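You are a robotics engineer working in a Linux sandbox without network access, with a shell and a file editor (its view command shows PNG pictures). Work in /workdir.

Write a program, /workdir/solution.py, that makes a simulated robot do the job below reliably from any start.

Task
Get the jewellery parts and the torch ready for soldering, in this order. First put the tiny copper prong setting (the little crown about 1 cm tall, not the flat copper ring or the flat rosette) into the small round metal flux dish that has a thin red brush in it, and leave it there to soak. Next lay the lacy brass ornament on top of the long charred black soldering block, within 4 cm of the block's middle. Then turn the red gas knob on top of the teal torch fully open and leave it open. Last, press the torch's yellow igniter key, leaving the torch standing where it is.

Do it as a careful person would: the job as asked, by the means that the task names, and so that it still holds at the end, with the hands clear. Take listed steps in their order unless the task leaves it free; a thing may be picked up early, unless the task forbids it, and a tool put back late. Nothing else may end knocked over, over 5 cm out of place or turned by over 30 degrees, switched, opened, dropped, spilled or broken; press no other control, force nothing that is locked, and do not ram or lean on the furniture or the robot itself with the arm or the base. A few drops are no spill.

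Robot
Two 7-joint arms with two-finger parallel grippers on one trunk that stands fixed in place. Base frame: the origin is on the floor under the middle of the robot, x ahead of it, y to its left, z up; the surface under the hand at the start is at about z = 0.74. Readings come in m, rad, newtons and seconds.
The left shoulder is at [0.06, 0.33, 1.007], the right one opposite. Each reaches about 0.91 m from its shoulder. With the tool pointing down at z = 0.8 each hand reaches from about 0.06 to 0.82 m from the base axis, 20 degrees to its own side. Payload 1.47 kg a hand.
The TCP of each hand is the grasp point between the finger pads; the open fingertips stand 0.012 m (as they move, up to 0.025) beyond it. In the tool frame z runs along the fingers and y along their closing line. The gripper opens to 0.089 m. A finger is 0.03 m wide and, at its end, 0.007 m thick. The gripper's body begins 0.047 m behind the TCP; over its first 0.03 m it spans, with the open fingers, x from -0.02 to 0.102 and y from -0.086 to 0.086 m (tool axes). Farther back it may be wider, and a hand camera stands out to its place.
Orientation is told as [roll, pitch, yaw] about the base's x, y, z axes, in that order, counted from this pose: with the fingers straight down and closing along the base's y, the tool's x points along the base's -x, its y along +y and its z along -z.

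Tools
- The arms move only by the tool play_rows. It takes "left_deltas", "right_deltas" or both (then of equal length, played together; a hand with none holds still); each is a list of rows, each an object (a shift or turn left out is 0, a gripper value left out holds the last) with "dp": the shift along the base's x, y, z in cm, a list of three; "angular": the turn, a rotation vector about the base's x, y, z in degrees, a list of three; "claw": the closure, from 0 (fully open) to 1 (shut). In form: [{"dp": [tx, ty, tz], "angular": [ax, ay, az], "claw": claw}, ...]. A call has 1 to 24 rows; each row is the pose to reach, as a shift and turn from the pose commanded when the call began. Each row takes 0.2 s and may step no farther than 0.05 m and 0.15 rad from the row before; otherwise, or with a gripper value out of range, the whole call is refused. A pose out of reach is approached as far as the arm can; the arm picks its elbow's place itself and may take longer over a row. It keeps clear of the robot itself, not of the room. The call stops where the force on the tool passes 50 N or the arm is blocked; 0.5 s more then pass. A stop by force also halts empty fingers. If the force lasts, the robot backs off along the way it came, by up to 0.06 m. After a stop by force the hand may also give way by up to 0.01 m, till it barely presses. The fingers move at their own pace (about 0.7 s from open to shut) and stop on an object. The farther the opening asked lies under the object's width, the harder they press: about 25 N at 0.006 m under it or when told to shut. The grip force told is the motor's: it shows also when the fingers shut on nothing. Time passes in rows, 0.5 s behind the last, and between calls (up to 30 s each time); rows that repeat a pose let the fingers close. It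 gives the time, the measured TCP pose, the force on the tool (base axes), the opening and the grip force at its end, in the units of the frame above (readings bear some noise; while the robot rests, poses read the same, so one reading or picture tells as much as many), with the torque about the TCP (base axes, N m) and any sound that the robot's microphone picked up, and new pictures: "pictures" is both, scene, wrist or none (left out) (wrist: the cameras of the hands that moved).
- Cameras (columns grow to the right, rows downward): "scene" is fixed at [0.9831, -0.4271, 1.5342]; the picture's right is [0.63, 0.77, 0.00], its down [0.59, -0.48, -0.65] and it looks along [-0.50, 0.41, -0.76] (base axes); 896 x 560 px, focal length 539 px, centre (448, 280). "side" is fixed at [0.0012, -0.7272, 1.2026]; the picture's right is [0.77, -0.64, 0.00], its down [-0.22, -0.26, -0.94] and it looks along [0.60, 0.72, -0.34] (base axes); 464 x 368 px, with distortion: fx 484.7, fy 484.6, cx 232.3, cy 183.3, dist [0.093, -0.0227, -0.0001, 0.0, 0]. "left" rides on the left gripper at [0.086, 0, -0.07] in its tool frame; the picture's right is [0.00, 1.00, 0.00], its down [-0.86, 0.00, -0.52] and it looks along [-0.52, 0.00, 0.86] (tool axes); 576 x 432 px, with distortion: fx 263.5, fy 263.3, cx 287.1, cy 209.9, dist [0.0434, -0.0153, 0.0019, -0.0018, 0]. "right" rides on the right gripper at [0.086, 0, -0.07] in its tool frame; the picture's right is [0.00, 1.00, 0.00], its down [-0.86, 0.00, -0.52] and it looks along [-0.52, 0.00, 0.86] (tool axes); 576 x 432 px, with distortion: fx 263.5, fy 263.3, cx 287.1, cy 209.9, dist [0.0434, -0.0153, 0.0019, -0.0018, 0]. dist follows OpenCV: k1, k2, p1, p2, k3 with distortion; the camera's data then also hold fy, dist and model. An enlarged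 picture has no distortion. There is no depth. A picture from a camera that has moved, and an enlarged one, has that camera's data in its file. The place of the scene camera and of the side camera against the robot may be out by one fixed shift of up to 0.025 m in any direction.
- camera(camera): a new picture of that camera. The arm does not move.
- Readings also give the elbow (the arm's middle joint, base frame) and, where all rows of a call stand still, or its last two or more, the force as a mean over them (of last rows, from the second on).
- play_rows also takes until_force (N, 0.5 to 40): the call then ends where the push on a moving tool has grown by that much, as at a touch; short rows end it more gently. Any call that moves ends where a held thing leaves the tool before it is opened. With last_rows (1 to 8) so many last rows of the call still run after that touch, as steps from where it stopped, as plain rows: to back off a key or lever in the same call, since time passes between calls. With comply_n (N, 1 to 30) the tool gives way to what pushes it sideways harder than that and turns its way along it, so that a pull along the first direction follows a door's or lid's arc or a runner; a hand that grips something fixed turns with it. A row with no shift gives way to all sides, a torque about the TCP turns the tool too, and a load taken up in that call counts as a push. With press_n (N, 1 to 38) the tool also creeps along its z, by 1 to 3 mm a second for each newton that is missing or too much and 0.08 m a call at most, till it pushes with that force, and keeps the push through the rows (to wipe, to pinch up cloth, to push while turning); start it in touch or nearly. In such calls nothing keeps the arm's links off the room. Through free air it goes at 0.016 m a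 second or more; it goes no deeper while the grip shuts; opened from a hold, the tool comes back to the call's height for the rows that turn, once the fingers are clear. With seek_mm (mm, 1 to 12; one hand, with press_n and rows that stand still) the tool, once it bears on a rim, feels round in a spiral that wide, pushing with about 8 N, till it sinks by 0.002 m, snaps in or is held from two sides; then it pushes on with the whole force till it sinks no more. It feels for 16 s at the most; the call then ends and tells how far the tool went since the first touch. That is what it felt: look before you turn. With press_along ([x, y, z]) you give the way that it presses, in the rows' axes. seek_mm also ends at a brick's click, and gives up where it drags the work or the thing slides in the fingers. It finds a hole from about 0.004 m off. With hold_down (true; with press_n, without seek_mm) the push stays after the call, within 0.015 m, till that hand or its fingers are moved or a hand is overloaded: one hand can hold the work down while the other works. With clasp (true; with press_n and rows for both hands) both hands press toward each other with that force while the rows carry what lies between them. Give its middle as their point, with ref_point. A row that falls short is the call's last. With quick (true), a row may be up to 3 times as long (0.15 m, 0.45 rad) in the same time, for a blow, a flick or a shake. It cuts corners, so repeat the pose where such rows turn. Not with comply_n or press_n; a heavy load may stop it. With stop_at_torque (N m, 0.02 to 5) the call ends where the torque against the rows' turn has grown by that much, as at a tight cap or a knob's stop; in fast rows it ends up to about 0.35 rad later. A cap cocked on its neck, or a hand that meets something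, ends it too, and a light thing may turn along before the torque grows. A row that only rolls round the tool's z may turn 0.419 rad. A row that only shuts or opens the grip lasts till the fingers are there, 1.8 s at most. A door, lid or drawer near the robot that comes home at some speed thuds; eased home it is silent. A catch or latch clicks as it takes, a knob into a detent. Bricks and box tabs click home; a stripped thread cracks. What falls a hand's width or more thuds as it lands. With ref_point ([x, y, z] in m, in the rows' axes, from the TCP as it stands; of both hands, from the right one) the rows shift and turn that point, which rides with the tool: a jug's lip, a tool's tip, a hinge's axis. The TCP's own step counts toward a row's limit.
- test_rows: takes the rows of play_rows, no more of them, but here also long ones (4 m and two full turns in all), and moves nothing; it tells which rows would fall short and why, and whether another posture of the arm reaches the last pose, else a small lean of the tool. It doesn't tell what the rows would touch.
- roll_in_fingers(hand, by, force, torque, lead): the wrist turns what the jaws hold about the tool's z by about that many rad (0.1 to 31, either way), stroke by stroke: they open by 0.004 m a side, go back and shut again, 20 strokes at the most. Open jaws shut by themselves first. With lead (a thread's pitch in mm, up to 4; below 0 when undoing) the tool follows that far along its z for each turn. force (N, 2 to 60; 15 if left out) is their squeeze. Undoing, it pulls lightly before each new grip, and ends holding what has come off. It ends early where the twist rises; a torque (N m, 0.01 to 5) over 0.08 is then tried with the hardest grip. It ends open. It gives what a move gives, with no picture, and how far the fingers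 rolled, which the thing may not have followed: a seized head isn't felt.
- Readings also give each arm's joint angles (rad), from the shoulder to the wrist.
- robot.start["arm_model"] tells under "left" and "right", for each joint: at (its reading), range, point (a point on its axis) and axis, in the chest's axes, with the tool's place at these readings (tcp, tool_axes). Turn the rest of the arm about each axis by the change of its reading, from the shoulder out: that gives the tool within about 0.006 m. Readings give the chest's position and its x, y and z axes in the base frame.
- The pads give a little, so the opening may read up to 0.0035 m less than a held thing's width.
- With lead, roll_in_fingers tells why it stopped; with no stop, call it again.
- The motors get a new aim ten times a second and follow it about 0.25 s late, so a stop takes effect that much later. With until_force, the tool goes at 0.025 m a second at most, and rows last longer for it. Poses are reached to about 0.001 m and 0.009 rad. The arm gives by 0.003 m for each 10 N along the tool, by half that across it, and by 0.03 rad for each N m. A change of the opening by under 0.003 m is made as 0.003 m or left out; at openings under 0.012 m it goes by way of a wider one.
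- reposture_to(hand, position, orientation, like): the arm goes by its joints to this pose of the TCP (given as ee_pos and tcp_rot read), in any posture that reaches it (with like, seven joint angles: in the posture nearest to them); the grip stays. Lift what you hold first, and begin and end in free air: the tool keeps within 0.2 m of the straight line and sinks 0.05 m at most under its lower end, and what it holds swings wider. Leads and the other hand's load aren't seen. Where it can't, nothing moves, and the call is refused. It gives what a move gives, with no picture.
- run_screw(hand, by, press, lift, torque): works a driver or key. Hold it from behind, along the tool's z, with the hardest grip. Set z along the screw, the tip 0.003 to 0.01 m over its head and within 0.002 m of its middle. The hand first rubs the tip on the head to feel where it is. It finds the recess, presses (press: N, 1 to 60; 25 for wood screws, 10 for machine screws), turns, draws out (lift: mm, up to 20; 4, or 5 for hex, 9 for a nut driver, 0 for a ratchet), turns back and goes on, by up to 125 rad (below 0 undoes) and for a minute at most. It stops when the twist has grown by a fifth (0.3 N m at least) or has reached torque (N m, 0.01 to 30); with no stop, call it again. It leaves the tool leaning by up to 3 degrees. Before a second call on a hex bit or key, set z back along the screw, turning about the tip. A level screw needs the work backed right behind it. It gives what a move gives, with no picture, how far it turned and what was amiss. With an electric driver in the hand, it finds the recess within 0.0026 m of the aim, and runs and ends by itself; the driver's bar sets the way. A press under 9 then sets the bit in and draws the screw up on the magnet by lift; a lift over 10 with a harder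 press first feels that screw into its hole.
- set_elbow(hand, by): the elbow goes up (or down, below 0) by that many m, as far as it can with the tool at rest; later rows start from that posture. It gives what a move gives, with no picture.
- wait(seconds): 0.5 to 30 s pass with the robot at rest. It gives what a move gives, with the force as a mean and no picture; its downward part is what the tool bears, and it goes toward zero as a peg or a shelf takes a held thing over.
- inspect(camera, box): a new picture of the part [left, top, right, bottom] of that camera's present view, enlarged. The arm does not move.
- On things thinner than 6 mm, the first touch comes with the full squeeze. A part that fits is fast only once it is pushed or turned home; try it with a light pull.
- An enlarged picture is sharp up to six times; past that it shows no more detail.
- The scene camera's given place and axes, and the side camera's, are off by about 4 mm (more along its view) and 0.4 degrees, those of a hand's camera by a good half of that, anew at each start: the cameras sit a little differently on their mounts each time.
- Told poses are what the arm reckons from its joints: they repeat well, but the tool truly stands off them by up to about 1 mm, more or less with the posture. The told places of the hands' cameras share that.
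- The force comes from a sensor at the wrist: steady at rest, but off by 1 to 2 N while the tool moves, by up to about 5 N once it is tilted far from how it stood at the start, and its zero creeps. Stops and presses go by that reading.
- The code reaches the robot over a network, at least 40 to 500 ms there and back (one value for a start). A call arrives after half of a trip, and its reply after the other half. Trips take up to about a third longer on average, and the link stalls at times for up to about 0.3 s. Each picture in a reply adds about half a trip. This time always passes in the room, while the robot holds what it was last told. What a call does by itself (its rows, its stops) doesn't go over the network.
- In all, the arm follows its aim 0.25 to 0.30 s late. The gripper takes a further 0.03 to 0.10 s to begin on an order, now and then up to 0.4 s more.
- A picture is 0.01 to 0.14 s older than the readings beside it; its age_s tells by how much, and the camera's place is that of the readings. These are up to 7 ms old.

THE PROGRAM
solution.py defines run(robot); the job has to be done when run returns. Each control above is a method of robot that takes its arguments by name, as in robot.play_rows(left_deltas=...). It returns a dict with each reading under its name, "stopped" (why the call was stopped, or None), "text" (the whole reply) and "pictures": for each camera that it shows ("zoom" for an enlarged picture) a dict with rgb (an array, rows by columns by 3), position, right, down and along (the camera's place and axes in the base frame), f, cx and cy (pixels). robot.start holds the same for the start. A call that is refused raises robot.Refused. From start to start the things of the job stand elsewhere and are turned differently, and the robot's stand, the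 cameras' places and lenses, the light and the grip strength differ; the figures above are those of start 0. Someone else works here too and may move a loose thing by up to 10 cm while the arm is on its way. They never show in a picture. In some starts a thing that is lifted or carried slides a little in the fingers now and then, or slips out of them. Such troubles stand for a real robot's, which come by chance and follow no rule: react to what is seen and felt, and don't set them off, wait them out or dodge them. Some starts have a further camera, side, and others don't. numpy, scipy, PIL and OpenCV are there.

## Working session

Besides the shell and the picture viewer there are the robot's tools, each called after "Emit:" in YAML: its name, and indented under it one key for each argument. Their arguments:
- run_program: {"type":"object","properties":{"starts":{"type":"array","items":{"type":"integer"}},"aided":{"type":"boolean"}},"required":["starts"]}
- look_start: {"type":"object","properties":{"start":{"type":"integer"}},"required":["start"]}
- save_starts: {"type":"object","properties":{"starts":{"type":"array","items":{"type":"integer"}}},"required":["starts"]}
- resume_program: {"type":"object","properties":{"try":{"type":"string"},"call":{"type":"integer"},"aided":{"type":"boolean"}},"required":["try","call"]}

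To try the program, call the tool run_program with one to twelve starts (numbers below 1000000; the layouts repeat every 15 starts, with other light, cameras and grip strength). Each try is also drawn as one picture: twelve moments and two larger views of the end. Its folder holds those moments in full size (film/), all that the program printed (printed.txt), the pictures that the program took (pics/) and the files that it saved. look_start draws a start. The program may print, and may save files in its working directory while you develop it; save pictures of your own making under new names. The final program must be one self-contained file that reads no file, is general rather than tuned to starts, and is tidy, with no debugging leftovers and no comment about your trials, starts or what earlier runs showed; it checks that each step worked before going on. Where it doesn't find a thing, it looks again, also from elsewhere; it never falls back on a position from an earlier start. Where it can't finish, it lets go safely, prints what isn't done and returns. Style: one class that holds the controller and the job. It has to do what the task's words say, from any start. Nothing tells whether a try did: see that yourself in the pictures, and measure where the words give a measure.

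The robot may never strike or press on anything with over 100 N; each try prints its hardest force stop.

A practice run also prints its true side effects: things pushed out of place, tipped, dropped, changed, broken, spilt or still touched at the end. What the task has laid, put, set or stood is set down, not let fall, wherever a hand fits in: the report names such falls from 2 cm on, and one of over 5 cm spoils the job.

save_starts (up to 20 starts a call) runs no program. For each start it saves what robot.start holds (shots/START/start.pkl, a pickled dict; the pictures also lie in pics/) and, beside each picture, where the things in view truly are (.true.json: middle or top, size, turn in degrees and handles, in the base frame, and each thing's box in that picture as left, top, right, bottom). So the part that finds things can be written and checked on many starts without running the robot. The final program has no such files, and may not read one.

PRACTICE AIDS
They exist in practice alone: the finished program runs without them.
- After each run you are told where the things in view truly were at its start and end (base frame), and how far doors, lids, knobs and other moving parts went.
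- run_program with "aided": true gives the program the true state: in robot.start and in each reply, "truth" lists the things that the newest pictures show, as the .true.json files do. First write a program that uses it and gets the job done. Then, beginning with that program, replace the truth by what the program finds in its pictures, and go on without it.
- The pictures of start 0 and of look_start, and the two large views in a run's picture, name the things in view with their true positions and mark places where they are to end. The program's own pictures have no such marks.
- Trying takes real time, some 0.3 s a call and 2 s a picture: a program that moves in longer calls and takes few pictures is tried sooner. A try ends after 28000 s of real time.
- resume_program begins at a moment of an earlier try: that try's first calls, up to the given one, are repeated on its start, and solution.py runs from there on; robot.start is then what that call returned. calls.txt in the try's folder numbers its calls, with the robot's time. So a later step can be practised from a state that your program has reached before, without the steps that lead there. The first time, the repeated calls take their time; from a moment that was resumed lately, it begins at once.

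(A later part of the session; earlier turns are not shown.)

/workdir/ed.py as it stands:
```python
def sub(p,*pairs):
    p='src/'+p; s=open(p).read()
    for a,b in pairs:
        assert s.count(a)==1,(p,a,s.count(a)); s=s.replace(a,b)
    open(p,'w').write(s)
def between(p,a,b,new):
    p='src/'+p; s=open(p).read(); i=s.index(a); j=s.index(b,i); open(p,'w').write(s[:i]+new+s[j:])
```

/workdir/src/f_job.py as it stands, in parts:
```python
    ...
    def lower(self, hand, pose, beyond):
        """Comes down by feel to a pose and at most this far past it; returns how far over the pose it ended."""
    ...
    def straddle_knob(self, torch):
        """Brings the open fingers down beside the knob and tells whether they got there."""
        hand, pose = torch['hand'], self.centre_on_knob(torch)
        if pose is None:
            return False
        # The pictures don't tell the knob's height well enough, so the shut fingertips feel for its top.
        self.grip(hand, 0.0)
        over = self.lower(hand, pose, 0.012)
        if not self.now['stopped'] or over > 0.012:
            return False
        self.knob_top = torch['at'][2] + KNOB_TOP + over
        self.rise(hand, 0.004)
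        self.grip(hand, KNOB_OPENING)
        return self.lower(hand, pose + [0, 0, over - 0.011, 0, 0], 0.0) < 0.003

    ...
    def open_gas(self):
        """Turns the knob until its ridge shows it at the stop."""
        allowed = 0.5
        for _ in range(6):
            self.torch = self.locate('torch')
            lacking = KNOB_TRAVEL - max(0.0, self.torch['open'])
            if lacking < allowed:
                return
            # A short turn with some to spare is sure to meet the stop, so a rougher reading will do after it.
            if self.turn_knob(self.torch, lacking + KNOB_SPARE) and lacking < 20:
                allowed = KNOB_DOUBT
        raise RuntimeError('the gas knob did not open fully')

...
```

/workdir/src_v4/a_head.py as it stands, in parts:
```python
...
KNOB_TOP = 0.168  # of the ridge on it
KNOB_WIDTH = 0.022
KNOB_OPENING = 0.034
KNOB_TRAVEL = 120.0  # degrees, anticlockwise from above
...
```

Emit:
run_program:
  starts: [74,75,76,77,78,79,80,81]

```text
start 74: the program ran to its end; ended at 385 s after 240 calls; force stops 0; side effects: none; picture: runs/030_start74/film.png
truly, at the start (base frame, m): copper prong setting middle [0.362, -0.252, 0.744], turned 16.0 degrees; flux dish middle [0.389, 0.014, 0.755], turned -90.0 degrees; brass filigree ornament middle [0.753, -0.31, 0.749], turned -98.0 degrees; charred soldering block middle [0.486, 0.168, 0.761], turned -90.0 degrees; torch gas knob middle [0.62, -0.01, 0.901], turned to 0.0 degrees (shut 0.0, open 120.0); torch igniter key middle [0.593, -0.01, 0.871], slid to -0.0 (shut 0.0, open 0.005); chain nose pliers middle [0.412, -0.166, 0.745], turned -90.0 degrees; chain nose pliers handle middle [0.384, -0.167, 0.745], turned to 0.0 degrees (shut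 0.0, open 35.0); bent copper strip middle [0.446, -0.199, 0.74], turned -90.0 degrees; bright copper wire middle [0.462, -0.264, 0.742], turned -90.0 degrees; fine copper wire middle [0.442, -0.283, 0.74], turned -90.0 degrees; clay crucible middle [0.505, -0.282, 0.754], turned -98.0 degrees; brass square middle [0.466, -0.244, 0.74], turned -90.0 degrees; thick copper wire middle [0.472, -0.269, 0.741], turned -90.0 degrees; bright copper wire middle [0.491, -0.239, 0.741], turned -90.0 degrees; rusty chasing punch middle [0.444, -0.342, 0.746], turned -90.0 degrees
truly, at the end (base frame, m): copper prong setting middle [0.384, 0.012, 0.759], turned 60.0 degrees; flux dish middle [0.387, 0.014, 0.755], turned -90.0 degrees; brass filigree ornament middle [0.489, 0.168, 0.782], turned -96.0 degrees; charred soldering block middle [0.486, 0.168, 0.761], turned -90.0 degrees; torch gas knob middle [0.624, -0.01, 0.901], turned to 118.9 degrees (shut 0.0, open 120.0); torch igniter key middle [0.598, -0.012, 0.871], slid to -0.0 (shut 0.0, open 0.005); phone middle [0.483, -0.531, 0.794], turned -132.0 degrees; small plastic disc middle [0.41, -0.459, 0.742], turned -90.0 degrees; brass shanked ball burr middle [0.429, -0.387, 0.742], turned -90.0 degrees; rusty chasing punch middle [0.444, -0.342, 0.746], turned -90.0 degrees; phone stand middle [0.46, -0.508, 0.77], turned -132.0 degrees; fine copper wire middle [0.449, -0.342, 0.74], turned -90.0 degrees; fine copper wire middle [0.451, -0.339, 0.74], turned -90.0 degrees; red wire coil middle [0.51, -0.391, 0.759], turned -90.0 degrees; fine copper wire middle [0.442, -0.283, 0.74], turned -90.0 degrees; brass sheet middle [0.498, -0.394, 0.74], turned -90.0 degrees
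truly, parts that move: torch gas knob turns from 0 (shut) to 120 (open) degrees: 0 at the start, 0 to 118.9 on the way, 118.9 at the end; torch igniter key slides from 0 (shut) to 5 (open) mm: -0 at the start, -0 to 5 on the way, -0 at the end; chain nose pliers handle turns from 0 (shut) to 35 (open) degrees: 0 at the start, 0 to 0 on the way, 0 at the end; soldering tweezers leaf turns from 0 (shut) to 2 (open) degrees: -0 at the start, -0 to -0 on the way, -0 at the end; blue lined tool drawer slides from 0 (shut) to 330 (open) mm: 0 at the start, 0 to 0 on the way, 0 at the end
  120 c68 L setting r 0.82 [ 0.3628 -0.2517  0.7367] 16
  128 c76 plan r 11 [-164.    0.] w0.011+11
  144 c83 lower [   0.363   -0.252    0.764 -164.       0.   ] over 0.0012 touch F -0.3
  147 c85 grip 0.003 -> 0.0112
  157 c90 lower [   0.386    0.013    0.783 -120.       0.   ] over 0.0017 touch F 0.0
  175 c103 L setting l 0.78 [0.3852 0.0116 0.7507] 60
  198 c121 L ornament r 0.94 [ 0.756  -0.302   0.7347] -102
  216 c131 plan r 648 [-140.    0.] w0.049+11
  234 c139 lower [   0.763   -0.296    0.768 -139.597    0.   ] over 0.0000  F -0.4
  236 c140 grip 0.003 -> 0.0493
  250 c145 lower [   0.497    0.182    0.804 -135.       0.   ] over -0.0010 touch F -0.1
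  271 c158 L ornament l 0.98 [0.4905 0.1762 0.7687] -98
  293 c176 L torch r 0.87 [ 0.6205 -0.01    0.7387] 179 open=2
  315 c189 knob [   0.6207   -0.0096    0.9224 -111.    ] True
  347 c214 L torch r 0.92 [ 0.6225 -0.01    0.7387] -176 open=120
  362 c220 ['heard: click'] w 0.0475
  377 c231 L torch r 0.89 [ 0.6245 -0.0095  0.7387] -176 open=120

start 75: the program ran to its end; ended at 402 s after 237 calls; force stops 0; side effects: none; picture: runs/030_start75/film.png
truly, at the start (base frame, m): copper prong setting middle [0.363, -0.105, 0.744], turned -175.0 degrees; flux dish middle [0.389, 0.064, 0.755], turned -90.0 degrees; brass filigree ornament middle [0.753, -0.26, 0.749], turned -98.0 degrees; charred soldering block middle [0.486, 0.218, 0.761], turned -90.0 degrees; torch gas knob middle [0.62, 0.04, 0.901], turned to 0.0 degrees (shut 0.0, open 120.0); torch igniter key middle [0.593, 0.04, 0.871], slid to -0.0 (shut 0.0, open 0.005); flux brush middle [0.387, 0.086, 0.768], turned -91.0 degrees; round wooden block middle [0.453, 0.025, 0.781], turned -90.0 degrees; sooted clay tile middle [0.439, 0.224, 0.744], turned -90.0 degrees; butane torch middle [0.635, 0.04, 0.818], turned -90.0 degrees; broken black tile middle [0.537, 0.248, 0.744], turned -90.0 degrees; copper halo ring middle [0.385, -0.028, 0.741], turned -90.0 degrees; steel binding wire middle [0.441, -0.06, 0.74], turned -90.0 degrees; tiny copper rosette middle [0.585, -0.031, 0.741], turned -90.0 degrees; chain nose pliers handle middle [0.384, -0.117, 0.745], turned to 0.0 degrees (shut 0.0, open 35.0); chain nose pliers middle [0.412, -0.116, 0.745], turned -90.0 degrees
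truly, at the end (base frame, m): copper prong setting middle [0.392, 0.056, 0.761], turned 171.0 degrees; flux dish middle [0.39, 0.065, 0.755], turned -90.0 degrees; brass filigree ornament middle [0.492, 0.223, 0.782], turned 75.0 degrees; charred soldering block middle [0.486, 0.218, 0.761], turned -90.0 degrees; torch gas knob middle [0.623, 0.039, 0.901], turned to 120.0 degrees (shut 0.0, open 120.0); torch igniter key middle [0.597, 0.037, 0.871], slid to -0.0 (shut 0.0, open 0.005); phone middle [0.483, -0.481, 0.794], turned -132.0 degrees; small plastic disc middle [0.41, -0.409, 0.742], turned -90.0 degrees; phone stand middle [0.46, -0.458, 0.77], turned -132.0 degrees; brass shanked ball burr middle [0.429, -0.337, 0.742], turned -90.0 degrees; rusty chasing punch middle [0.444, -0.292, 0.746], turned -90.0 degrees; fine copper wire middle [0.449, -0.292, 0.74], turned -90.0 degrees; fine copper wire middle [0.451, -0.289, 0.74], turned -90.0 degrees; red wire coil middle [0.51, -0.341, 0.759], turned -90.0 degrees; brass sheet middle [0.498, -0.344, 0.74], turned -90.0 degrees; balled tissue middle [0.529, -0.4, 0.749]
truly, parts that move: torch gas knob turns from 0 (shut) to 120 (open) degrees: 0 at the start, 0 to 120 on the way, 120 at the end; torch igniter key slides from 0 (shut) to 5 (open) mm: -0 at the start, -0 to 5 on the way, -0 at the end; chain nose pliers handle turns from 0 (shut) to 35 (open) degrees: 0 at the start, 0 to 0 on the way, 0 at the end; soldering tweezers leaf turns from 0 (shut) to 2 (open) degrees: -0 at the start, -0 to -0 on the way, -0 at the end; blue lined tool drawer slides from 0 (shut) to 330 (open) mm: 0 at the start, 0 to 0 on the way, 0 at the end
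  124 c68 L setting r 0.74 [ 0.3649 -0.1058  0.7347] 6
  133 c76 plan r 604 [-84.   0.] w0.011+11
  146 c82 lower [  0.364  -0.094   0.762 -84.      0.   ] over 0.0035 touch F 0.2
  149 c84 grip 0.003 -> 0.0112
  158 c89 lower [  0.392   0.069   0.783 -90.      0.   ] over 0.0045 touch F -0.2
  177 c102 L setting l 0.69 [0.3927 0.0541 0.7527] 80
  202 c120 L ornament r 0.92 [ 0.757  -0.2525  0.7327] -101
  221 c130 plan r 623 [-139.    0.] w0.049+11
  239 c138 lower [   0.764   -0.247    0.766 -138.593    0.   ] over -0.0001  F 0.2
  241 c139 grip 0.003 -> 0.0486
  257 c144 lower [ 0.481  0.207  0.803 37.5    0.   ] over -0.0034 touch F 0.0
  278 c157 L ornament l 0.99 [0.4908 0.2141 0.7687] 73
  295 c173 L torch l 0.87 [0.6205 0.0385 0.7387] 179 open=0
  322 c186 knob [0.6212 0.0389 0.9228 0.    ] True
  361 c211 L torch l 0.94 [0.6215 0.0375 0.7387] -176 open=122
  377 c217 ['heard: click'] w 0.0477
  393 c228 L torch l 0.88 [0.6235 0.0375 0.7387] -176 open=121

start 76: the program ran to its end; ended at 355 s after 237 calls; force stops 0; side effects: none; picture: runs/030_start76/film.png
truly, at the start (base frame, m): copper prong setting middle [0.449, -0.012, 0.744], turned -108.0 degrees; flux dish middle [0.289, 0.064, 0.755], turned -90.0 degrees; brass filigree ornament middle [0.653, -0.26, 0.749], turned -98.0 degrees; charred soldering block middle [0.386, 0.218, 0.761], turned -90.0 degrees; torch gas knob middle [0.52, 0.04, 0.901], turned to 0.0 degrees (shut 0.0, open 120.0); torch igniter key middle [0.493, 0.04, 0.871], slid to -0.0 (shut 0.0, open 0.005); lid middle [0.712, -0.057, 1.053], turned -90.0 degrees; clay crucible middle [0.405, -0.232, 0.754], turned -98.0 degrees; butane torch middle [0.535, 0.04, 0.818], turned -90.0 degrees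; chain nose pliers middle [0.312, -0.116, 0.745], turned -90.0 degrees; bent copper strip middle [0.347, -0.149, 0.74], turned -90.0 degrees; bright copper wire middle [0.391, -0.189, 0.741], turned -90.0 degrees; brass square middle [0.366, -0.194, 0.74], turned -90.0 degrees; bright copper wire middle [0.362, -0.214, 0.742], turned -90.0 degrees; chain nose pliers handle middle [0.284, -0.117, 0.745], turned to 0.0 degrees (shut 0.0, open 35.0); round wooden block middle [0.353, 0.025, 0.781], turned -90.0 degrees
truly, at the end (base frame, m): copper prong setting middle [0.294, 0.055, 0.759], turned -124.0 degrees; flux dish middle [0.288, 0.064, 0.755], turned -89.0 degrees; brass filigree ornament middle [0.389, 0.219, 0.782], turned -80.0 degrees; charred soldering block middle [0.386, 0.218, 0.761], turned -90.0 degrees; torch gas knob middle [0.526, 0.04, 0.901], turned to 120.0 degrees (shut 0.0, open 120.0); torch igniter key middle [0.5, 0.037, 0.871], slid to -0.0 (shut 0.0, open 0.005); phone middle [0.383, -0.481, 0.794], turned -132.0 degrees; phone stand middle [0.36, -0.458, 0.77], turned -132.0 degrees; small plastic disc middle [0.31, -0.409, 0.742], turned -90.0 degrees; brass shanked ball burr middle [0.329, -0.337, 0.742], turned -90.0 degrees; balled tissue middle [0.429, -0.4, 0.749]; red wire coil middle [0.41, -0.341, 0.759], turned -90.0 degrees; brass sheet middle [0.398, -0.344, 0.74], turned -90.0 degrees; rusty chasing punch middle [0.344, -0.292, 0.746], turned -90.0 degrees; fine copper wire middle [0.349, -0.292, 0.74], turned -90.0 degrees; brass sheet middle [0.431, -0.332, 0.74], turned -90.0 degrees
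truly, parts that move: torch gas knob turns from 0 (shut) to 120 (open) degrees: 0 at the start, 0 to 120 on the way, 120 at the end; torch igniter key slides from 0 (shut) to 5 (open) mm: -0 at the start, -0 to 5 on the way, -0 at the end; chain nose pliers handle turns from 0 (shut) to 35 (open) degrees: 0 at the start, 0 to 0 on the way, 0 at the end; soldering tweezers leaf turns from 0 (shut) to 2 (open) degrees: -0 at the start, -0 to -0 on the way, -0 at the end; blue lined tool drawer slides from 0 (shut) to 330 (open) mm: 0 at the start, 0 to 0 on the way, 0 at the end
  110 c68 L setting r 0.75 [ 0.4472 -0.0117  0.7387] 72
  117 c76 plan r 372 [-18.   0.] w0.011+11
  131 c83 lower [  0.439  -0.009   0.766 -18.      0.   ] over -0.0015 touch F 0.2
  134 c85 grip 0.003 -> 0.0112
  144 c90 lower [  0.285   0.06    0.782 -30.      0.   ] over 0.0032 touch F 0.1
  162 c103 L setting l 0.74 [0.2948 0.054  0.7527] 58
  183 c121 L ornament r 0.97 [ 0.653  -0.2515  0.7367] -101
  198 c131 plan r 670 [-48. -15.] w0.049+11
  214 c138 lower [  0.653  -0.252   0.773 -48.291 -15.   ] over 0.0002  F 0.0
  216 c139 grip 0.003 -> 0.0493
  230 c144 lower [  0.387   0.227   0.808 -30.    -15.   ] over -0.0015 touch F 0.4
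  250 c157 L ornament l 0.99 [0.3894 0.2267 0.7687] -83
  264 c173 L torch l 0.89 [0.5205 0.0395 0.7387] 179 open=0
  288 c186 knob [0.5206 0.0395 0.9216 0.    ] True
  320 c211 L torch l 0.95 [0.523  0.039  0.7387] -175 open=121
  334 c217 ['heard: click'] w 0.0475
  348 c228 L torch l 0.91 [0.527  0.0395 0.7387] -175 open=121

start 77: the program ran to its end; ended at 445 s after 294 calls; force stops 0; side effects: none; picture: runs/030_start77/film.png
truly, at the start (base frame, m): copper prong setting middle [0.574, -0.05, 0.744], turned -144.0 degrees; flux dish middle [0.39, 0.064, 0.755], turned -90.0 degrees; brass filigree ornament middle [0.753, -0.26, 0.749], turned -98.0 degrees; charred soldering block middle [0.486, 0.218, 0.761], turned -90.0 degrees; torch gas knob middle [0.62, 0.04, 0.901], turned to 0.0 degrees (shut 0.0, open 120.0); torch igniter key middle [0.593, 0.04, 0.871], slid to -0.0 (shut 0.0, open 0.005); flux brush middle [0.387, 0.086, 0.768], turned -91.0 degrees; sooted clay tile middle [0.439, 0.224, 0.744], turned -90.0 degrees; round wooden block middle [0.453, 0.025, 0.781], turned -90.0 degrees; clay crucible middle [0.505, -0.232, 0.754], turned -98.0 degrees; bright copper wire middle [0.462, -0.214, 0.742], turned -90.0 degrees; chain nose pliers middle [0.412, -0.116, 0.745], turned -90.0 degrees; fine copper wire middle [0.442, -0.233, 0.74], turned -90.0 degrees; brass square middle [0.466, -0.194, 0.74], turned -90.0 degrees; thick copper wire middle [0.472, -0.219, 0.741], turned -90.0 degrees; bent copper strip middle [0.446, -0.149, 0.74], turned -90.0 degrees
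truly, at the end (base frame, m): copper prong setting middle [0.382, 0.059, 0.759], turned -20.0 degrees; flux dish middle [0.39, 0.061, 0.755], turned -90.0 degrees; brass filigree ornament middle [0.493, 0.22, 0.782], turned -80.0 degrees; charred soldering block middle [0.486, 0.218, 0.761], turned -90.0 degrees; torch gas knob middle [0.625, 0.037, 0.901], turned to 119.6 degrees (shut 0.0, open 120.0); torch igniter key middle [0.599, 0.036, 0.871], slid to -0.0 (shut 0.0, open 0.005); phone middle [0.483, -0.481, 0.794], turned -132.0 degrees; small plastic disc middle [0.41, -0.409, 0.742], turned -90.0 degrees; phone stand middle [0.46, -0.458, 0.77], turned -132.0 degrees; brass shanked ball burr middle [0.429, -0.337, 0.742], turned -90.0 degrees; rusty chasing punch middle [0.444, -0.292, 0.746], turned -90.0 degrees
truly, parts that move: torch gas knob turns from 0 (shut) to 120 (open) degrees: 0 at the start, 0 to 119.6 on the way, 119.6 at the end; torch igniter key slides from 0 (shut) to 5 (open) mm: -0 at the start, -0 to 5 on the way, -0 at the end; chain nose pliers handle turns from 0 (shut) to 35 (open) degrees: 0 at the start, 0 to 0 on the way, 0 at the end; soldering tweezers leaf turns from 0 (shut) to 2 (open) degrees: -0 at the start, -0 to -0 on the way, -0 at the end; blue lined tool drawer slides from 0 (shut) to 330 (open) mm: 0 at the start, 0 to 0 on the way, 0 at the end
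  110 c68 L setting r 0.72 [ 0.5725 -0.0495  0.7405] 36
  118 c76 plan r 563 [-144.   20.] w0.011+11
  134 c86 L setting l 0.75 [ 0.5769 -0.0505  0.7385] 36
  142 c94 plan l 121 [36.  0.] w0.011+11
  149 c98 NOT THERE setting hoversetting43
  191 c127 L setting l 0.76 [ 0.514  -0.0262  0.7385] 24 pics 44-56
  198 c135 plan l 142 [114.   0.] w0.011+11
  212 c141 lower [  0.516  -0.032   0.766 114.      0.   ] over -0.0001 touch F 0.3
  214 c143 grip 0.003 -> 0.0113
  225 c148 lower [  0.39    0.057   0.783 160.      0.   ] over 0.0041 touch F 0.0
  239 c160 L setting l 0.71 [0.3841 0.0587 0.7545] 70
  262 c178 L ornament r 0.91 [ 0.753  -0.2515  0.7385] -102
  281 c188 plan r 654 [-49. -15.] w0.049+11
  299 c195 lower [  0.751  -0.249   0.774 -49.305 -15.   ] over -0.0000  F -0.7
  300 c196 grip 0.003 -> 0.0493
  314 c201 lower [  0.488   0.229   0.809 -30.    -15.   ] over -0.0008 touch F 0.0
  334 c214 L ornament l 0.98 [0.4938 0.2269 0.7705] -83
  348 c230 L torch l 0.82 [0.6215 0.04   0.7425] 179 open=2
  373 c243 knob [0.622  0.0403 0.9224 0.    ] True
  408 c268 L torch l 0.93 [0.6235 0.037  0.7405] -176 open=121
  423 c274 ['heard: click'] w 0.0481
  437 c285 L torch l 0.88 [0.6275 0.037  0.7405] -177 open=121

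start 78: the program ran to its end; ended at 538 s after 293 calls; force stops 0; side effects: torch was pushed out of place; picture: runs/030_start78/film.png
truly, at the start (base frame, m): copper prong setting middle [0.461, 0.012, 0.744], turned -76.0 degrees; flux dish middle [0.34, 0.064, 0.755], turned -90.0 degrees; brass filigree ornament middle [0.703, -0.26, 0.749], turned -98.0 degrees; charred soldering block middle [0.436, 0.218, 0.761], turned -90.0 degrees; torch gas knob middle [0.57, 0.04, 0.901], turned to 0.0 degrees (shut 0.0, open 120.0); torch igniter key middle [0.543, 0.04, 0.871], slid to -0.0 (shut 0.0, open 0.005); clay crucible middle [0.455, -0.232, 0.754], turned -98.0 degrees; bright copper wire middle [0.412, -0.214, 0.742], turned -90.0 degrees; thick copper wire middle [0.422, -0.219, 0.741], turned -90.0 degrees; brass square middle [0.416, -0.194, 0.74], turned -90.0 degrees; bright copper wire middle [0.441, -0.189, 0.741], turned -90.0 degrees; fine copper wire middle [0.392, -0.233, 0.74], turned -90.0 degrees; rotary handpiece middle [0.504, -0.256, 0.753], turned -90.0 degrees; bent copper strip middle [0.396, -0.149, 0.74], turned -90.0 degrees; rusty chasing punch middle [0.394, -0.292, 0.746], turned -90.0 degrees; pumice stone middle [0.51, -0.214, 0.748], turned -70.0 degrees
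truly, at the end (base frame, m): copper prong setting middle [0.329, 0.056, 0.759], turned -98.0 degrees; flux dish middle [0.339, 0.061, 0.755], turned -89.0 degrees; brass filigree ornament middle [0.439, 0.218, 0.782], turned -79.0 degrees; charred soldering block middle [0.436, 0.218, 0.761], turned -90.0 degrees; torch gas knob middle [0.571, 0.036, 0.901], turned to 120.0 degrees (shut 0.0, open 120.0); torch igniter key middle [0.553, 0.017, 0.871], slid to -0.0 (shut 0.0, open 0.005); phone middle [0.433, -0.481, 0.794], turned -132.0 degrees; small plastic disc middle [0.36, -0.409, 0.742], turned -90.0 degrees; phone stand middle [0.41, -0.458, 0.77], turned -132.0 degrees; brass shanked ball burr middle [0.379, -0.337, 0.742], turned -90.0 degrees; rusty chasing punch middle [0.394, -0.292, 0.746], turned -90.0 degrees; balled tissue middle [0.479, -0.4, 0.749]; red wire coil middle [0.46, -0.341, 0.759], turned -90.0 degrees; brass sheet middle [0.448, -0.344, 0.74], turned -90.0 degrees
truly, parts that move: torch gas knob turns from 0 (shut) to 120 (open) degrees: 0 at the start, 0 to 120 on the way, 120 at the end; torch igniter key slides from 0 (shut) to 5 (open) mm: -0 at the start, -0 to 5 on the way, -0 at the end; soldering tweezers leaf turns from 0 (shut) to 2 (open) degrees: -0 at the start, -0 to -0 on the way, -0 at the end; blue lined tool drawer slides from 0 (shut) to 330 (open) mm: 0 at the start, 0 to 0 on the way, 0 at the end; chain nose pliers handle turns from 0 (shut) to 35 (open) degrees: 0 at the start, 0 to 0 on the way, 0 at the end
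  142 c70 L setting l 0.81 [0.4598 0.01   0.7435] 14
  152 c78 plan l 435 [14.  0.] w0.011+11
  166 c84 lower [ 0.469  0.012  0.771 14.     0.   ] over -0.0059 touch F 0.5
  169 c86 grip 0.003 -> 0.0112
  180 c91 lower [  0.338   0.057   0.782 -10.      0.   ] over 0.0044 touch F 0.2
  193 c102 L setting l 0.82 [0.3283 0.0542 0.7595] 82
  222 c120 L ornament r 0.95 [ 0.7035 -0.2515  0.7395] -101
  244 c130 plan r 663 [-49. -15.] w0.049+11
  263 c137 lower [  0.702  -0.249   0.775 -48.702 -15.   ] over -0.0000  F -0.7
  265 c138 grip 0.003 -> 0.0493
  280 c143 lower [  0.434   0.227   0.814 -30.    -15.   ] over -0.0049 touch F -0.1
  304 c156 L ornament l 0.99 [0.4371 0.2246 0.7755] -83
  325 c172 L torch l 0.87 [0.5685 0.0385 0.7455] 179 open=1
  354 c185 knob [0.5702 0.0383 0.9208 0.    ] True
  396 c210 L torch l 0.96 [0.5695 0.0375 0.7455] -145 open=91
  425 c223 knob [0.5706 0.0375 0.9214 0.    ] True
  448 c240 L torch l 0.95 [0.57   0.0365 0.7435] -139 open=119
  477 c253 knob [0.5713 0.036  0.921  0.    ] True
  492 c266 L torch l 0.96 [0.57   0.035  0.7435] -133 open=119
  510 c272 ['heard: click'] w 0.0473
  528 c283 L torch l 0.90 [0.57   0.035  0.7455] -134 open=119

start 79: the program ran to its end; ended at 521 s after 293 calls; force stops 0; side effects: torch was pushed out of place; picture: runs/030_start79/film.png
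truly, at the start (base frame, m): copper prong setting middle [0.404, 0.005, 0.744], turned -123.0 degrees; flux dish middle [0.389, 0.064, 0.755], turned -90.0 degrees; brass filigree ornament middle [0.753, -0.26, 0.749], turned -98.0 degrees; charred soldering block middle [0.486, 0.218, 0.761], turned -90.0 degrees; torch gas knob middle [0.62, 0.04, 0.901], turned to 0.0 degrees (shut 0.0, open 120.0); torch igniter key middle [0.593, 0.04, 0.871], slid to -0.0 (shut 0.0, open 0.005); flux brush middle [0.387, 0.086, 0.768], turned -91.0 degrees; chain nose pliers handle middle [0.384, -0.117, 0.745], turned to 0.0 degrees (shut 0.0, open 35.0); chain nose pliers middle [0.412, -0.116, 0.745], turned -90.0 degrees; bent copper strip middle [0.447, -0.149, 0.74], turned -90.0 degrees; round wooden block middle [0.453, 0.025, 0.781], turned -90.0 degrees; bright copper wire middle [0.462, -0.214, 0.742], turned -90.0 degrees; fine copper wire middle [0.442, -0.233, 0.74], turned -90.0 degrees; brass square middle [0.466, -0.194, 0.74], turned -90.0 degrees; thick copper wire middle [0.472, -0.219, 0.741], turned -90.0 degrees; copper halo ring middle [0.385, -0.028, 0.741], turned -90.0 degrees
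truly, at the end (base frame, m): copper prong setting middle [0.382, 0.057, 0.759], turned -121.0 degrees; flux dish middle [0.385, 0.062, 0.755], turned -90.0 degrees; brass filigree ornament middle [0.492, 0.214, 0.782], turned -79.0 degrees; charred soldering block middle [0.486, 0.218, 0.761], turned -90.0 degrees; torch gas knob middle [0.622, 0.039, 0.901], turned to 120.0 degrees (shut 0.0, open 120.0); torch igniter key middle [0.606, 0.017, 0.871], slid to -0.0 (shut 0.0, open 0.005); phone middle [0.483, -0.481, 0.794], turned -132.0 degrees; small plastic disc middle [0.41, -0.409, 0.742], turned -90.0 degrees; phone stand middle [0.46, -0.458, 0.77], turned -132.0 degrees; brass shanked ball burr middle [0.429, -0.337, 0.742], turned -90.0 degrees; rusty chasing punch middle [0.444, -0.292, 0.746], turned -90.0 degrees
truly, parts that move: torch gas knob turns from 0 (shut) to 120 (open) degrees: 0 at the start, 0 to 120 on the way, 120 at the end; torch igniter key slides from 0 (shut) to 5 (open) mm: -0 at the start, -0 to 5 on the way, -0 at the end; chain nose pliers handle turns from 0 (shut) to 35 (open) degrees: 0 at the start, 0 to 0 on the way, 0 at the end; soldering tweezers leaf turns from 0 (shut) to 2 (open) degrees: -0 at the start, -0 to -0 on the way, -0 at the end; blue lined tool drawer slides from 0 (shut) to 330 (open) mm: 0 at the start, 0 to 0 on the way, 0 at the end
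  137 c70 L setting l 0.76 [0.4045 0.0042 0.742 ] 58
  146 c78 plan l 440 [ 58. -15.] w0.011+11
  160 c83 lower [  0.403   0.001   0.772  58.    -15.   ] over -0.0042 touch F 0.0
  163 c85 grip 0.003 -> 0.0112
  171 c89 lower [  0.381   0.054   0.786  60.    -15.   ] over 0.0029 touch F -0.1
  184 c100 L setting l 0.76 [0.3819 0.0563 0.758 ] 60
  212 c118 L ornament r 0.95 [ 0.753 -0.251  0.738] -102
  230 c128 plan r 580 [-50. -15.] w0.049+11
  249 c135 lower [  0.753  -0.251   0.774 -49.511 -15.   ] over 0.0000  F -0.1
  250 c136 grip 0.003 -> 0.0493
  266 c141 lower [  0.488   0.222   0.812 -30.    -15.   ] over -0.0045 touch F 0.7
  288 c154 L ornament l 0.99 [0.4906 0.2213 0.774 ] -82
  307 c170 L torch l 0.88 [0.6195 0.0395 0.744 ] 179 open=1
  336 c183 knob [0.6207 0.0392 0.9214 0.    ] True
  376 c208 L torch l 0.91 [0.6205 0.038  0.744 ] -138 open=84
  405 c221 knob [0.6217 0.0378 0.9215 0.    ] True
  428 c238 L torch l 0.92 [0.6205 0.0365 0.744 ] -133 open=119
  457 c251 knob [0.6218 0.0364 0.9218 0.    ] True
  472 c264 L torch l 0.92 [0.621 0.036 0.742] -124 open=118
  492 c271 ['heard: click'] w 0.0479
  511 c283 L torch l 0.89 [0.6215 0.0385 0.744 ] -124 open=118

start 80: the program ran to its end; ended at 529 s after 344 calls; force stops 0; side effects: none; picture: runs/030_start80/film.png
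truly, at the start (base frame, m): copper prong setting middle [0.488, -0.084, 0.744], turned 51.0 degrees; flux dish middle [0.34, 0.064, 0.755], turned -90.0 degrees; brass filigree ornament middle [0.703, -0.26, 0.749], turned -98.0 degrees; charred soldering block middle [0.436, 0.218, 0.761], turned -90.0 degrees; torch gas knob middle [0.57, 0.04, 0.901], turned to 0.0 degrees (shut 0.0, open 120.0); torch igniter key middle [0.543, 0.04, 0.871], slid to -0.0 (shut 0.0, open 0.005); clay crucible middle [0.455, -0.232, 0.754], turned -98.0 degrees; flux brush middle [0.337, 0.086, 0.768], turned -91.0 degrees; butane torch middle [0.585, 0.04, 0.818], turned -90.0 degrees; round wooden block middle [0.403, 0.025, 0.781], turned -90.0 degrees; bright copper wire middle [0.412, -0.214, 0.742], turned -90.0 degrees; thick copper wire middle [0.422, -0.219, 0.741], turned -90.0 degrees; sooted clay tile middle [0.389, 0.224, 0.744], turned -90.0 degrees; brass square middle [0.416, -0.194, 0.74], turned -90.0 degrees; fine copper wire middle [0.392, -0.233, 0.74], turned -90.0 degrees; bright copper wire middle [0.441, -0.189, 0.741], turned -90.0 degrees
truly, at the end (base frame, m): copper prong setting middle [0.33, 0.059, 0.761], turned 120.0 degrees; flux dish middle [0.34, 0.062, 0.755], turned -90.0 degrees; brass filigree ornament middle [0.44, 0.222, 0.782], turned -79.0 degrees; charred soldering block middle [0.436, 0.218, 0.761], turned -90.0 degrees; torch gas knob middle [0.572, 0.04, 0.901], turned to 120.0 degrees (shut 0.0, open 120.0); torch igniter key middle [0.546, 0.033, 0.871], slid to -0.0 (shut 0.0, open 0.005); phone middle [0.433, -0.481, 0.794], turned -132.0 degrees; small plastic disc middle [0.36, -0.409, 0.742], turned -90.0 degrees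; phone stand middle [0.41, -0.458, 0.77], turned -132.0 degrees; brass shanked ball burr middle [0.379, -0.337, 0.742], turned -90.0 degrees; rusty chasing punch middle [0.394, -0.292, 0.746], turned -90.0 degrees; balled tissue middle [0.479, -0.4, 0.749]; red wire coil middle [0.46, -0.341, 0.759], turned -90.0 degrees; brass sheet middle [0.448, -0.344, 0.74], turned -90.0 degrees; brass sheet middle [0.481, -0.332, 0.74], turned -90.0 degrees; sooted clay tile middle [0.389, 0.224, 0.744], turned -90.0 degrees
truly, parts that move: torch gas knob turns from 0 (shut) to 120 (open) degrees: 0 at the start, 0 to 120 on the way, 120 at the end; torch igniter key slides from 0 (shut) to 5 (open) mm: -0 at the start, -0 to 5 on the way, -0 at the end; soldering tweezers leaf turns from 0 (shut) to 2 (open) degrees: -0 at the start, -0 to -0 on the way, -0 at the end; blue lined tool drawer slides from 0 (shut) to 330 (open) mm: 0 at the start, 0 to 0 on the way, 0 at the end; chain nose pliers handle turns from 0 (shut) to 35 (open) degrees: 0 at the start, 0 to 0 on the way, 0 at the end
  113 c68 L setting r 0.73 [ 0.4873 -0.0855  0.7367] 52
  121 c76 plan r 32 [-128.    0.] w0.011+11
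  131 c80 NOT THERE setting hoversetting35
  160 c105 L setting r 0.76 [ 0.4566 -0.0103  0.7387] 22 pics 36-48
  167 c113 plan r 568 [22.  0.] w0.011+11
  178 c119 lower [ 0.462 -0.008  0.766 22.     0.   ] over -0.0009 touch F -0.4
  180 c121 grip 0.003 -> 0.0112
  183 c123 SHORT right [  0.337   0.056   0.826 -20.      0.   ] [ 0.436  0.02   0.864 16.75   0.   ] stopped in row 6 (right hand): the held thing left the tool; the commanded pose is now the measured one [ 0.41  0.29  0.36  2.01 -0.13  0.87 -2.59]
  188 c131 L setting r 0.53 [ 0.4385 -0.0193  0.7407] 112 tilt=90
  208 c139 plan r 330 [-68.   0.] w0.011+11
  216 c143 NOT THERE setting hoversetting63
  225 c152 L setting r 0.64 [ 0.4375 -0.0203  0.7387] 296 tilt=90
  244 c160 plan r 541 [-64.   0.] w0.011+11
  256 c164 lower [  0.441  -0.028   0.766 -64.      0.   ] over -0.0004 touch F 0.2
  258 c166 grip 0.003 -> 0.0088
  267 c171 lower [  0.338   0.056   0.783 -20.      0.   ] over 0.0041 touch F -0.3
  283 c184 L setting l 0.56 [0.3296 0.0594 0.7567] 341 tilt=90
  318 c202 L ornament r 0.94 [ 0.704  -0.253   0.7347] -102
  333 c212 plan r 495 [-139.    0.] w0.049+11
  351 c220 lower [   0.711   -0.247    0.768 -139.459    0.   ] over 0.0000  F 0.0
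  352 c221 grip 0.003 -> 0.0492
  368 c226 lower [   0.443    0.234    0.804 -120.       0.   ] over -0.0017 touch F -0.2
  386 c239 L ornament l 0.98 [0.4392 0.2299 0.7687] -82
  400 c255 L torch l 0.90 [0.5705 0.041  0.7387] 179 open=1
  423 c268 knob [0.5704 0.0399 0.9224 0.    ] True
  458 c293 L torch l 0.96 [0.5705 0.0405 0.7387] -171 open=117
  481 c306 knob [0.571  0.0397 0.9224 0.    ] True
  492 c319 L torch l 0.97 [0.571  0.0405 0.7407] -166 open=120
  508 c325 ['heard: click'] w 0.0476
  522 c336 L torch l 0.91 [0.5725 0.0405 0.7387] -166 open=120

start 81: the program ran to its end; ended at 436 s after 240 calls; force stops 0; side effects: none; picture: runs/030_start81/film.png
truly, at the start (base frame, m): copper prong setting middle [0.455, -0.002, 0.744], turned -34.0 degrees; flux dish middle [0.34, 0.064, 0.755], turned -90.0 degrees; brass filigree ornament middle [0.703, -0.26, 0.749], turned -98.0 degrees; charred soldering block middle [0.436, 0.218, 0.761], turned -90.0 degrees; torch gas knob middle [0.57, 0.04, 0.901], turned to 0.0 degrees (shut 0.0, open 120.0); torch igniter key middle [0.543, 0.04, 0.871], slid to -0.0 (shut 0.0, open 0.005); clay crucible middle [0.455, -0.232, 0.754], turned -98.0 degrees; bright copper wire middle [0.441, -0.189, 0.741], turned -90.0 degrees; brass square middle [0.416, -0.194, 0.74], turned -90.0 degrees; bright copper wire middle [0.412, -0.214, 0.742], turned -90.0 degrees; bent copper strip middle [0.396, -0.149, 0.74], turned -90.0 degrees; thick copper wire middle [0.422, -0.219, 0.741], turned -90.0 degrees; chain nose pliers middle [0.362, -0.116, 0.745], turned -90.0 degrees; pumice stone middle [0.51, -0.214, 0.748], turned -70.0 degrees; fine copper wire middle [0.392, -0.233, 0.74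], turned -90.0 degrees; rotary handpiece middle [0.504, -0.256, 0.753], turned -90.0 degrees
truly, at the end (base frame, m): copper prong setting middle [0.329, 0.062, 0.759], turned -40.0 degrees; flux dish middle [0.338, 0.061, 0.755], turned -90.0 degrees; brass filigree ornament middle [0.44, 0.22, 0.782], turned -75.0 degrees; charred soldering block middle [0.436, 0.218, 0.761], turned -90.0 degrees; torch gas knob middle [0.573, 0.037, 0.901], turned to 119.3 degrees (shut 0.0, open 120.0); torch igniter key middle [0.546, 0.034, 0.871], slid to -0.0 (shut 0.0, open 0.005); phone middle [0.433, -0.481, 0.794], turned -132.0 degrees; small plastic disc middle [0.36, -0.409, 0.742], turned -90.0 degrees; phone stand middle [0.41, -0.458, 0.77], turned -132.0 degrees; brass shanked ball burr middle [0.379, -0.337, 0.742], turned -90.0 degrees; rusty chasing punch middle [0.394, -0.292, 0.746], turned -90.0 degrees; balled tissue middle [0.479, -0.4, 0.749]; red wire coil middle [0.46, -0.341, 0.759], turned -90.0 degrees; brass sheet middle [0.448, -0.344, 0.74], turned -90.0 degrees; brass sheet middle [0.481, -0.332, 0.74], turned -90.0 degrees; sooted clay tile middle [0.389, 0.224, 0.744], turned -90.0 degrees
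truly, parts that move: torch gas knob turns from 0 (shut) to 120 (open) degrees: 0 at the start, 0 to 119.3 on the way, 119.3 at the end; torch igniter key slides from 0 (shut) to 5 (open) mm: -0 at the start, -0 to 5 on the way, -0 at the end; soldering tweezers leaf turns from 0 (shut) to 2 (open) degrees: -0 at the start, -0 to -0 on the way, -0 at the end; blue lined tool drawer slides from 0 (shut) to 330 (open) mm: 0 at the start, 0 to 0 on the way, 0 at the end; chain nose pliers handle turns from 0 (shut) to 35 (open) degrees: 0 at the start, 0 to 0 on the way, 0 at the end
  140 c70 L setting l 0.72 [ 0.4545 -0.004   0.7385] 56
  149 c78 plan l 172 [146.   0.] w0.011+11
  167 c85 lower [  0.459  -0.007   0.766 146.      0.   ] over -0.0007 touch F 0.5
  170 c87 grip 0.003 -> 0.0112
  182 c93 lower [  0.335   0.057   0.782 140.      0.   ] over 0.0037 touch F 0.4
  199 c105 L setting l 0.70 [0.3285 0.06   0.7525] 50
  226 c123 L ornament r 0.96 [ 0.7055 -0.251   0.7345] -102
  246 c133 plan r 628 [-57. -15.] w0.049+11
  265 c140 lower [  0.706  -0.251   0.77  -56.591 -15.   ] over 0.0002  F 0.2
  267 c141 grip 0.003 -> 0.0488
  282 c146 lower [  0.437   0.226   0.807 -37.5   -15.   ] over -0.0019 touch F 0.8
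  307 c159 L ornament l 0.98 [0.4381 0.2255 0.7685] -79
  326 c175 L torch l 0.90 [0.5695 0.038  0.7385] 180 open=1
  353 c188 knob [0.5701 0.0384 0.9215 0.    ] True
  394 c213 L torch l 0.96 [0.571  0.0345 0.7385] -175 open=121
  411 c219 ['heard: click'] w 0.0475
  427 c230 L torch l 0.92 [0.5725 0.0345 0.7385] -175 open=120
```

```bash
cd /workdir; grep -n -E "^(18[0-9]|19[0-5]) " runs/030_start79/calls.txt | tr '\n' ';'; cat > solution.py <<'EOF'
import numpy as np
def run(robot):
    np.set_printoptions(suppress=True)
    def truth():
        T={t['name']:t for t in robot.camera(camera='scene')['truth']}
        k=T['torch gas knob']; b=T.get('butane torch',{})
        return np.array(k['centre']),k['now'],b.get('yaw')
    r=robot.start; print(r['left_ee_pos'],r['left_grip_width']); base=r['left_ee_pos'][2]
    at0,k0,y0=truth(); first=at0.copy(); sign=1; z=0; xy=np.zeros(2)
    for dz,d in [(0,2),(2,2),(0,0),(2,0),(3,2),(1,2),(4,2),(5,2),(3,3),(-1,0),(4,0),(3,2)]:
        want=at0[:2]-first[:2]
        robot.play_rows(left_deltas=[{'dp':[*(100*(want-xy)),(dz-z)/10]}]*2); z=dz; xy=want; F=[]
        for s in range(4):
            r=robot.play_rows(left_deltas=[{'claw':1-0.016/0.0889}]*3); f0=r['left_contact_force'][2]; w=r['left_grip_width']
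            r=robot.play_rows(left_deltas=[{'dp':[0,0,-d/10]}]+[{'dp':[0,0,-d/10],'angular':[0,0,sign*27*(i+1)/5]} for i in range(5)]); F.append((f0,r['left_contact_force'][2],w))
            r=robot.play_rows(left_deltas=[{'dp':[0,0,d/10],'claw':1-0.034/0.0889}]*3)
        at,k,y=truth(); print('dz',dz,'press',d,'sign',sign,'torch',y-y0,'knob',round(k-k0),(1000*(at-at0)).round()[:2],F); at0,k0,y0=at,k,y; sign=-sign
EOF
```

```text
180:180 317.6 s inspect;181:181 318.1 s inspect;182:182 323.3 s play_rows;183:183 323.7 s inspect;184:184 325.7 s play_rows;185:185 327.6 s play_rows;186:186 330.8 s play_rows;187:187 331.8 s play_rows;188:188 333.7 s play_rows;189:189 336.2 s play_rows;190:190 338.4 s play_rows;191:191 340.6 s play_rows;192:192 341.7 s play_rows;193:193 343.4 s play_rows;194:194 345.2 s play_rows;195:195 347.5 s play_rows;
```

Emit:
resume_program:
  try: "030_start79"
  call: 189
  aided: true

```text
start 79: the program ran to its end; ended at 628 s after 169 calls; force stops 0; side effects: none; picture: runs/031_start79/film.png
truly, at the start (base frame, m): copper prong setting middle [0.404, 0.005, 0.744], turned -123.0 degrees; flux dish middle [0.389, 0.064, 0.755], turned -90.0 degrees; brass filigree ornament middle [0.753, -0.26, 0.749], turned -98.0 degrees; charred soldering block middle [0.486, 0.218, 0.761], turned -90.0 degrees; torch gas knob middle [0.62, 0.04, 0.901], turned to 0.0 degrees (shut 0.0, open 120.0); torch igniter key middle [0.593, 0.04, 0.871], slid to -0.0 (shut 0.0, open 0.005); flux brush middle [0.387, 0.086, 0.768], turned -91.0 degrees; chain nose pliers handle middle [0.384, -0.117, 0.745], turned to 0.0 degrees (shut 0.0, open 35.0); chain nose pliers middle [0.412, -0.116, 0.745], turned -90.0 degrees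; bent copper strip middle [0.447, -0.149, 0.74], turned -90.0 degrees; round wooden block middle [0.453, 0.025, 0.781], turned -90.0 degrees; bright copper wire middle [0.462, -0.214, 0.742], turned -90.0 degrees; fine copper wire middle [0.442, -0.233, 0.74], turned -90.0 degrees; brass square middle [0.466, -0.194, 0.74], turned -90.0 degrees; thick copper wire middle [0.472, -0.219, 0.741], turned -90.0 degrees; copper halo ring middle [0.385, -0.028, 0.741], turned -90.0 degrees
truly, at the end (base frame, m): copper prong setting middle [0.382, 0.057, 0.759], turned -121.0 degrees; flux dish middle [0.385, 0.062, 0.755], turned -90.0 degrees; brass filigree ornament middle [0.492, 0.214, 0.782], turned -79.0 degrees; charred soldering block middle [0.486, 0.218, 0.761], turned -90.0 degrees; torch gas knob middle [0.635, 0.024, 0.901], turned to 0.0 degrees (shut 0.0, open 120.0); torch igniter key middle [0.608, 0.025, 0.871], slid to -0.0 (shut 0.0, open 0.005); butane torch middle [0.65, 0.023, 0.818], turned -92.0 degrees; tiny copper rosette middle [0.585, -0.031, 0.741], turned -90.0 degrees; black pin vice middle [0.73, -0.021, 0.752], turned -90.0 degrees; water bottle middle [0.812, -0.057, 0.899], turned -90.0 degrees; fine copper wire middle [0.62, -0.081, 0.741], turned -90.0 degrees; thick copper wire middle [0.632, -0.088, 0.742], turned -91.0 degrees; thick copper wire middle [0.649, -0.092, 0.742], turned -90.0 degrees; fine copper wire middle [0.626, -0.092, 0.742], turned -90.0 degrees; part stripped red wire middle [0.66, -0.066, 0.742], turned -102.0 degrees; soldering tweezers leaf middle [0.702, 0.143, 0.745], turned to -0.0 degrees (shut 0.0, open 2.0)
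truly, parts that move: torch gas knob turns from 0 (shut) to 120 (open) degrees: 0 at the start, 0 to 105.5 on the way, 0 at the end; torch igniter key slides from 0 (shut) to 5 (open) mm: -0 at the start, -0 to -0 on the way, -0 at the end; chain nose pliers handle turns from 0 (shut) to 35 (open) degrees: 0 at the start, 0 to 0 on the way, 0 at the end; soldering tweezers leaf turns from 0 (shut) to 2 (open) degrees: -0 at the start, -0 to -0 on the way, -0 at the end; blue lined tool drawer slides from 0 (shut) to 330 (open) mm: 0 at the start, 0 to 0 on the way, 0 at the end
[0.6207, 0.0393, 0.9211] 0.0339
dz 0 press 2 sign 1 torch 17.0 knob 90 [ 1. -2.] [(0.1, 3.0, 0.0216), (-0.1, 4.2, 0.0216), (0.0, 2.8, 0.0216), (0.2, 3.5, 0.0216)]
dz 2 press 2 sign -1 torch -17.0 knob -90 [ 3. -1.] [(0.0, 3.6, 0.0216), (0.0, 3.1, 0.0216), (-0.2, 2.6, 0.0216), (0.0, 4.2, 0.0216)]
dz 0 press 0 sign 1 torch 14.0 knob 93 [ 0. -3.] [(0.1, 0.3, 0.0216), (0.6, 0.0, 0.0216), (0.0, 0.5, 0.0216), (0.0, 0.2, 0.0216)]
dz 2 press 0 sign -1 torch -15.0 knob -92 [ 2. -1.] [(0.0, 0.3, 0.0216), (0.2, -0.2, 0.0216), (0.0, 0.0, 0.0216), (0.3, 0.1, 0.0216)]
dz 3 press 2 sign 1 torch 3.0 knob 105 [ 0. -2.] [(-0.1, 3.2, 0.0216), (-0.2, 3.3, 0.0216), (0.1, 3.0, 0.0216), (-0.1, 2.8, 0.0216)]
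dz 1 press 2 sign -1 torch -2.0 knob -106 [ 2. -1.] [(0.1, 3.1, 0.0216), (-0.1, 3.1, 0.0216), (0.0, 2.9, 0.0216), (-0.2, 2.6, 0.0216)]
dz 4 press 2 sign 1 torch 4.0 knob 104 [ 0. -2.] [(-0.2, 2.8, 0.0213), (-0.2, 2.9, 0.0213), (-0.1, 3.1, 0.0213), (-0.2, 2.6, 0.0213)]
dz 5 press 2 sign -1 torch -5.0 knob -104 [ 2. -1.] [(-0.3, 3.0, 0.0213), (0.0, 3.2, 0.0213), (-0.1, 3.2, 0.0213), (-0.1, 2.6, 0.0213)]
dz 3 press 3 sign 1 torch 4.0 knob 104 [ 0. -2.] [(0.0, 3.3, 0.0216), (0.0, 4.1, 0.0216), (0.0, 3.7, 0.0216), (0.0, 4.1, 0.0216)]
dz -1 press 0 sign -1 torch -5.0 knob -104 [2. 1.] [(2.7, 2.7, 0.0216), (3.9, 4.8, 0.0216), (-0.1, 3.7, 0.0216), (-0.1, 3.5, 0.0216)]
dz 4 press 0 sign 1 torch 5.0 knob 103 [ 0. -2.] [(-0.2, -0.2, 0.0216), (-0.2, 0.1, 0.0213), (-0.3, -0.1, 0.0213), (-0.2, 0.1, 0.0213)]
dz 3 press 2 sign -1 torch -5.0 knob -104 [3. 0.] [(0.1, 2.6, 0.0216), (-0.2, 3.1, 0.0216), (-0.1, 2.5, 0.0216), (-0.2, 2.3, 0.0216)]
```

```bash
cd /workdir; cat > /tmp/e.py <<'EOF'
import sys; sys.path.insert(0,'/workdir')
from ed import *
sub('f_job.py',("""        return self.lower(hand, pose + [0, 0, over - 0.011, 0, 0], 0.0) < 0.003""",
"""        return self.lower(hand, pose + [0, 0, over - KNOB_DEPTH, 0, 0], 0.0) < 0.003"""),
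("and lacking < 20:","and lacking < 45:"))
sub('a_head.py',("KNOB_WIDTH = 0.022\n","KNOB_DEPTH = 0.0075  # how far under that the fingertips grip; much lower, they would catch the torch's head\nKNOB_WIDTH = 0.022\n"))
EOF
python3 /tmp/e.py; ./mk.sh
```

```text
(no output)
```

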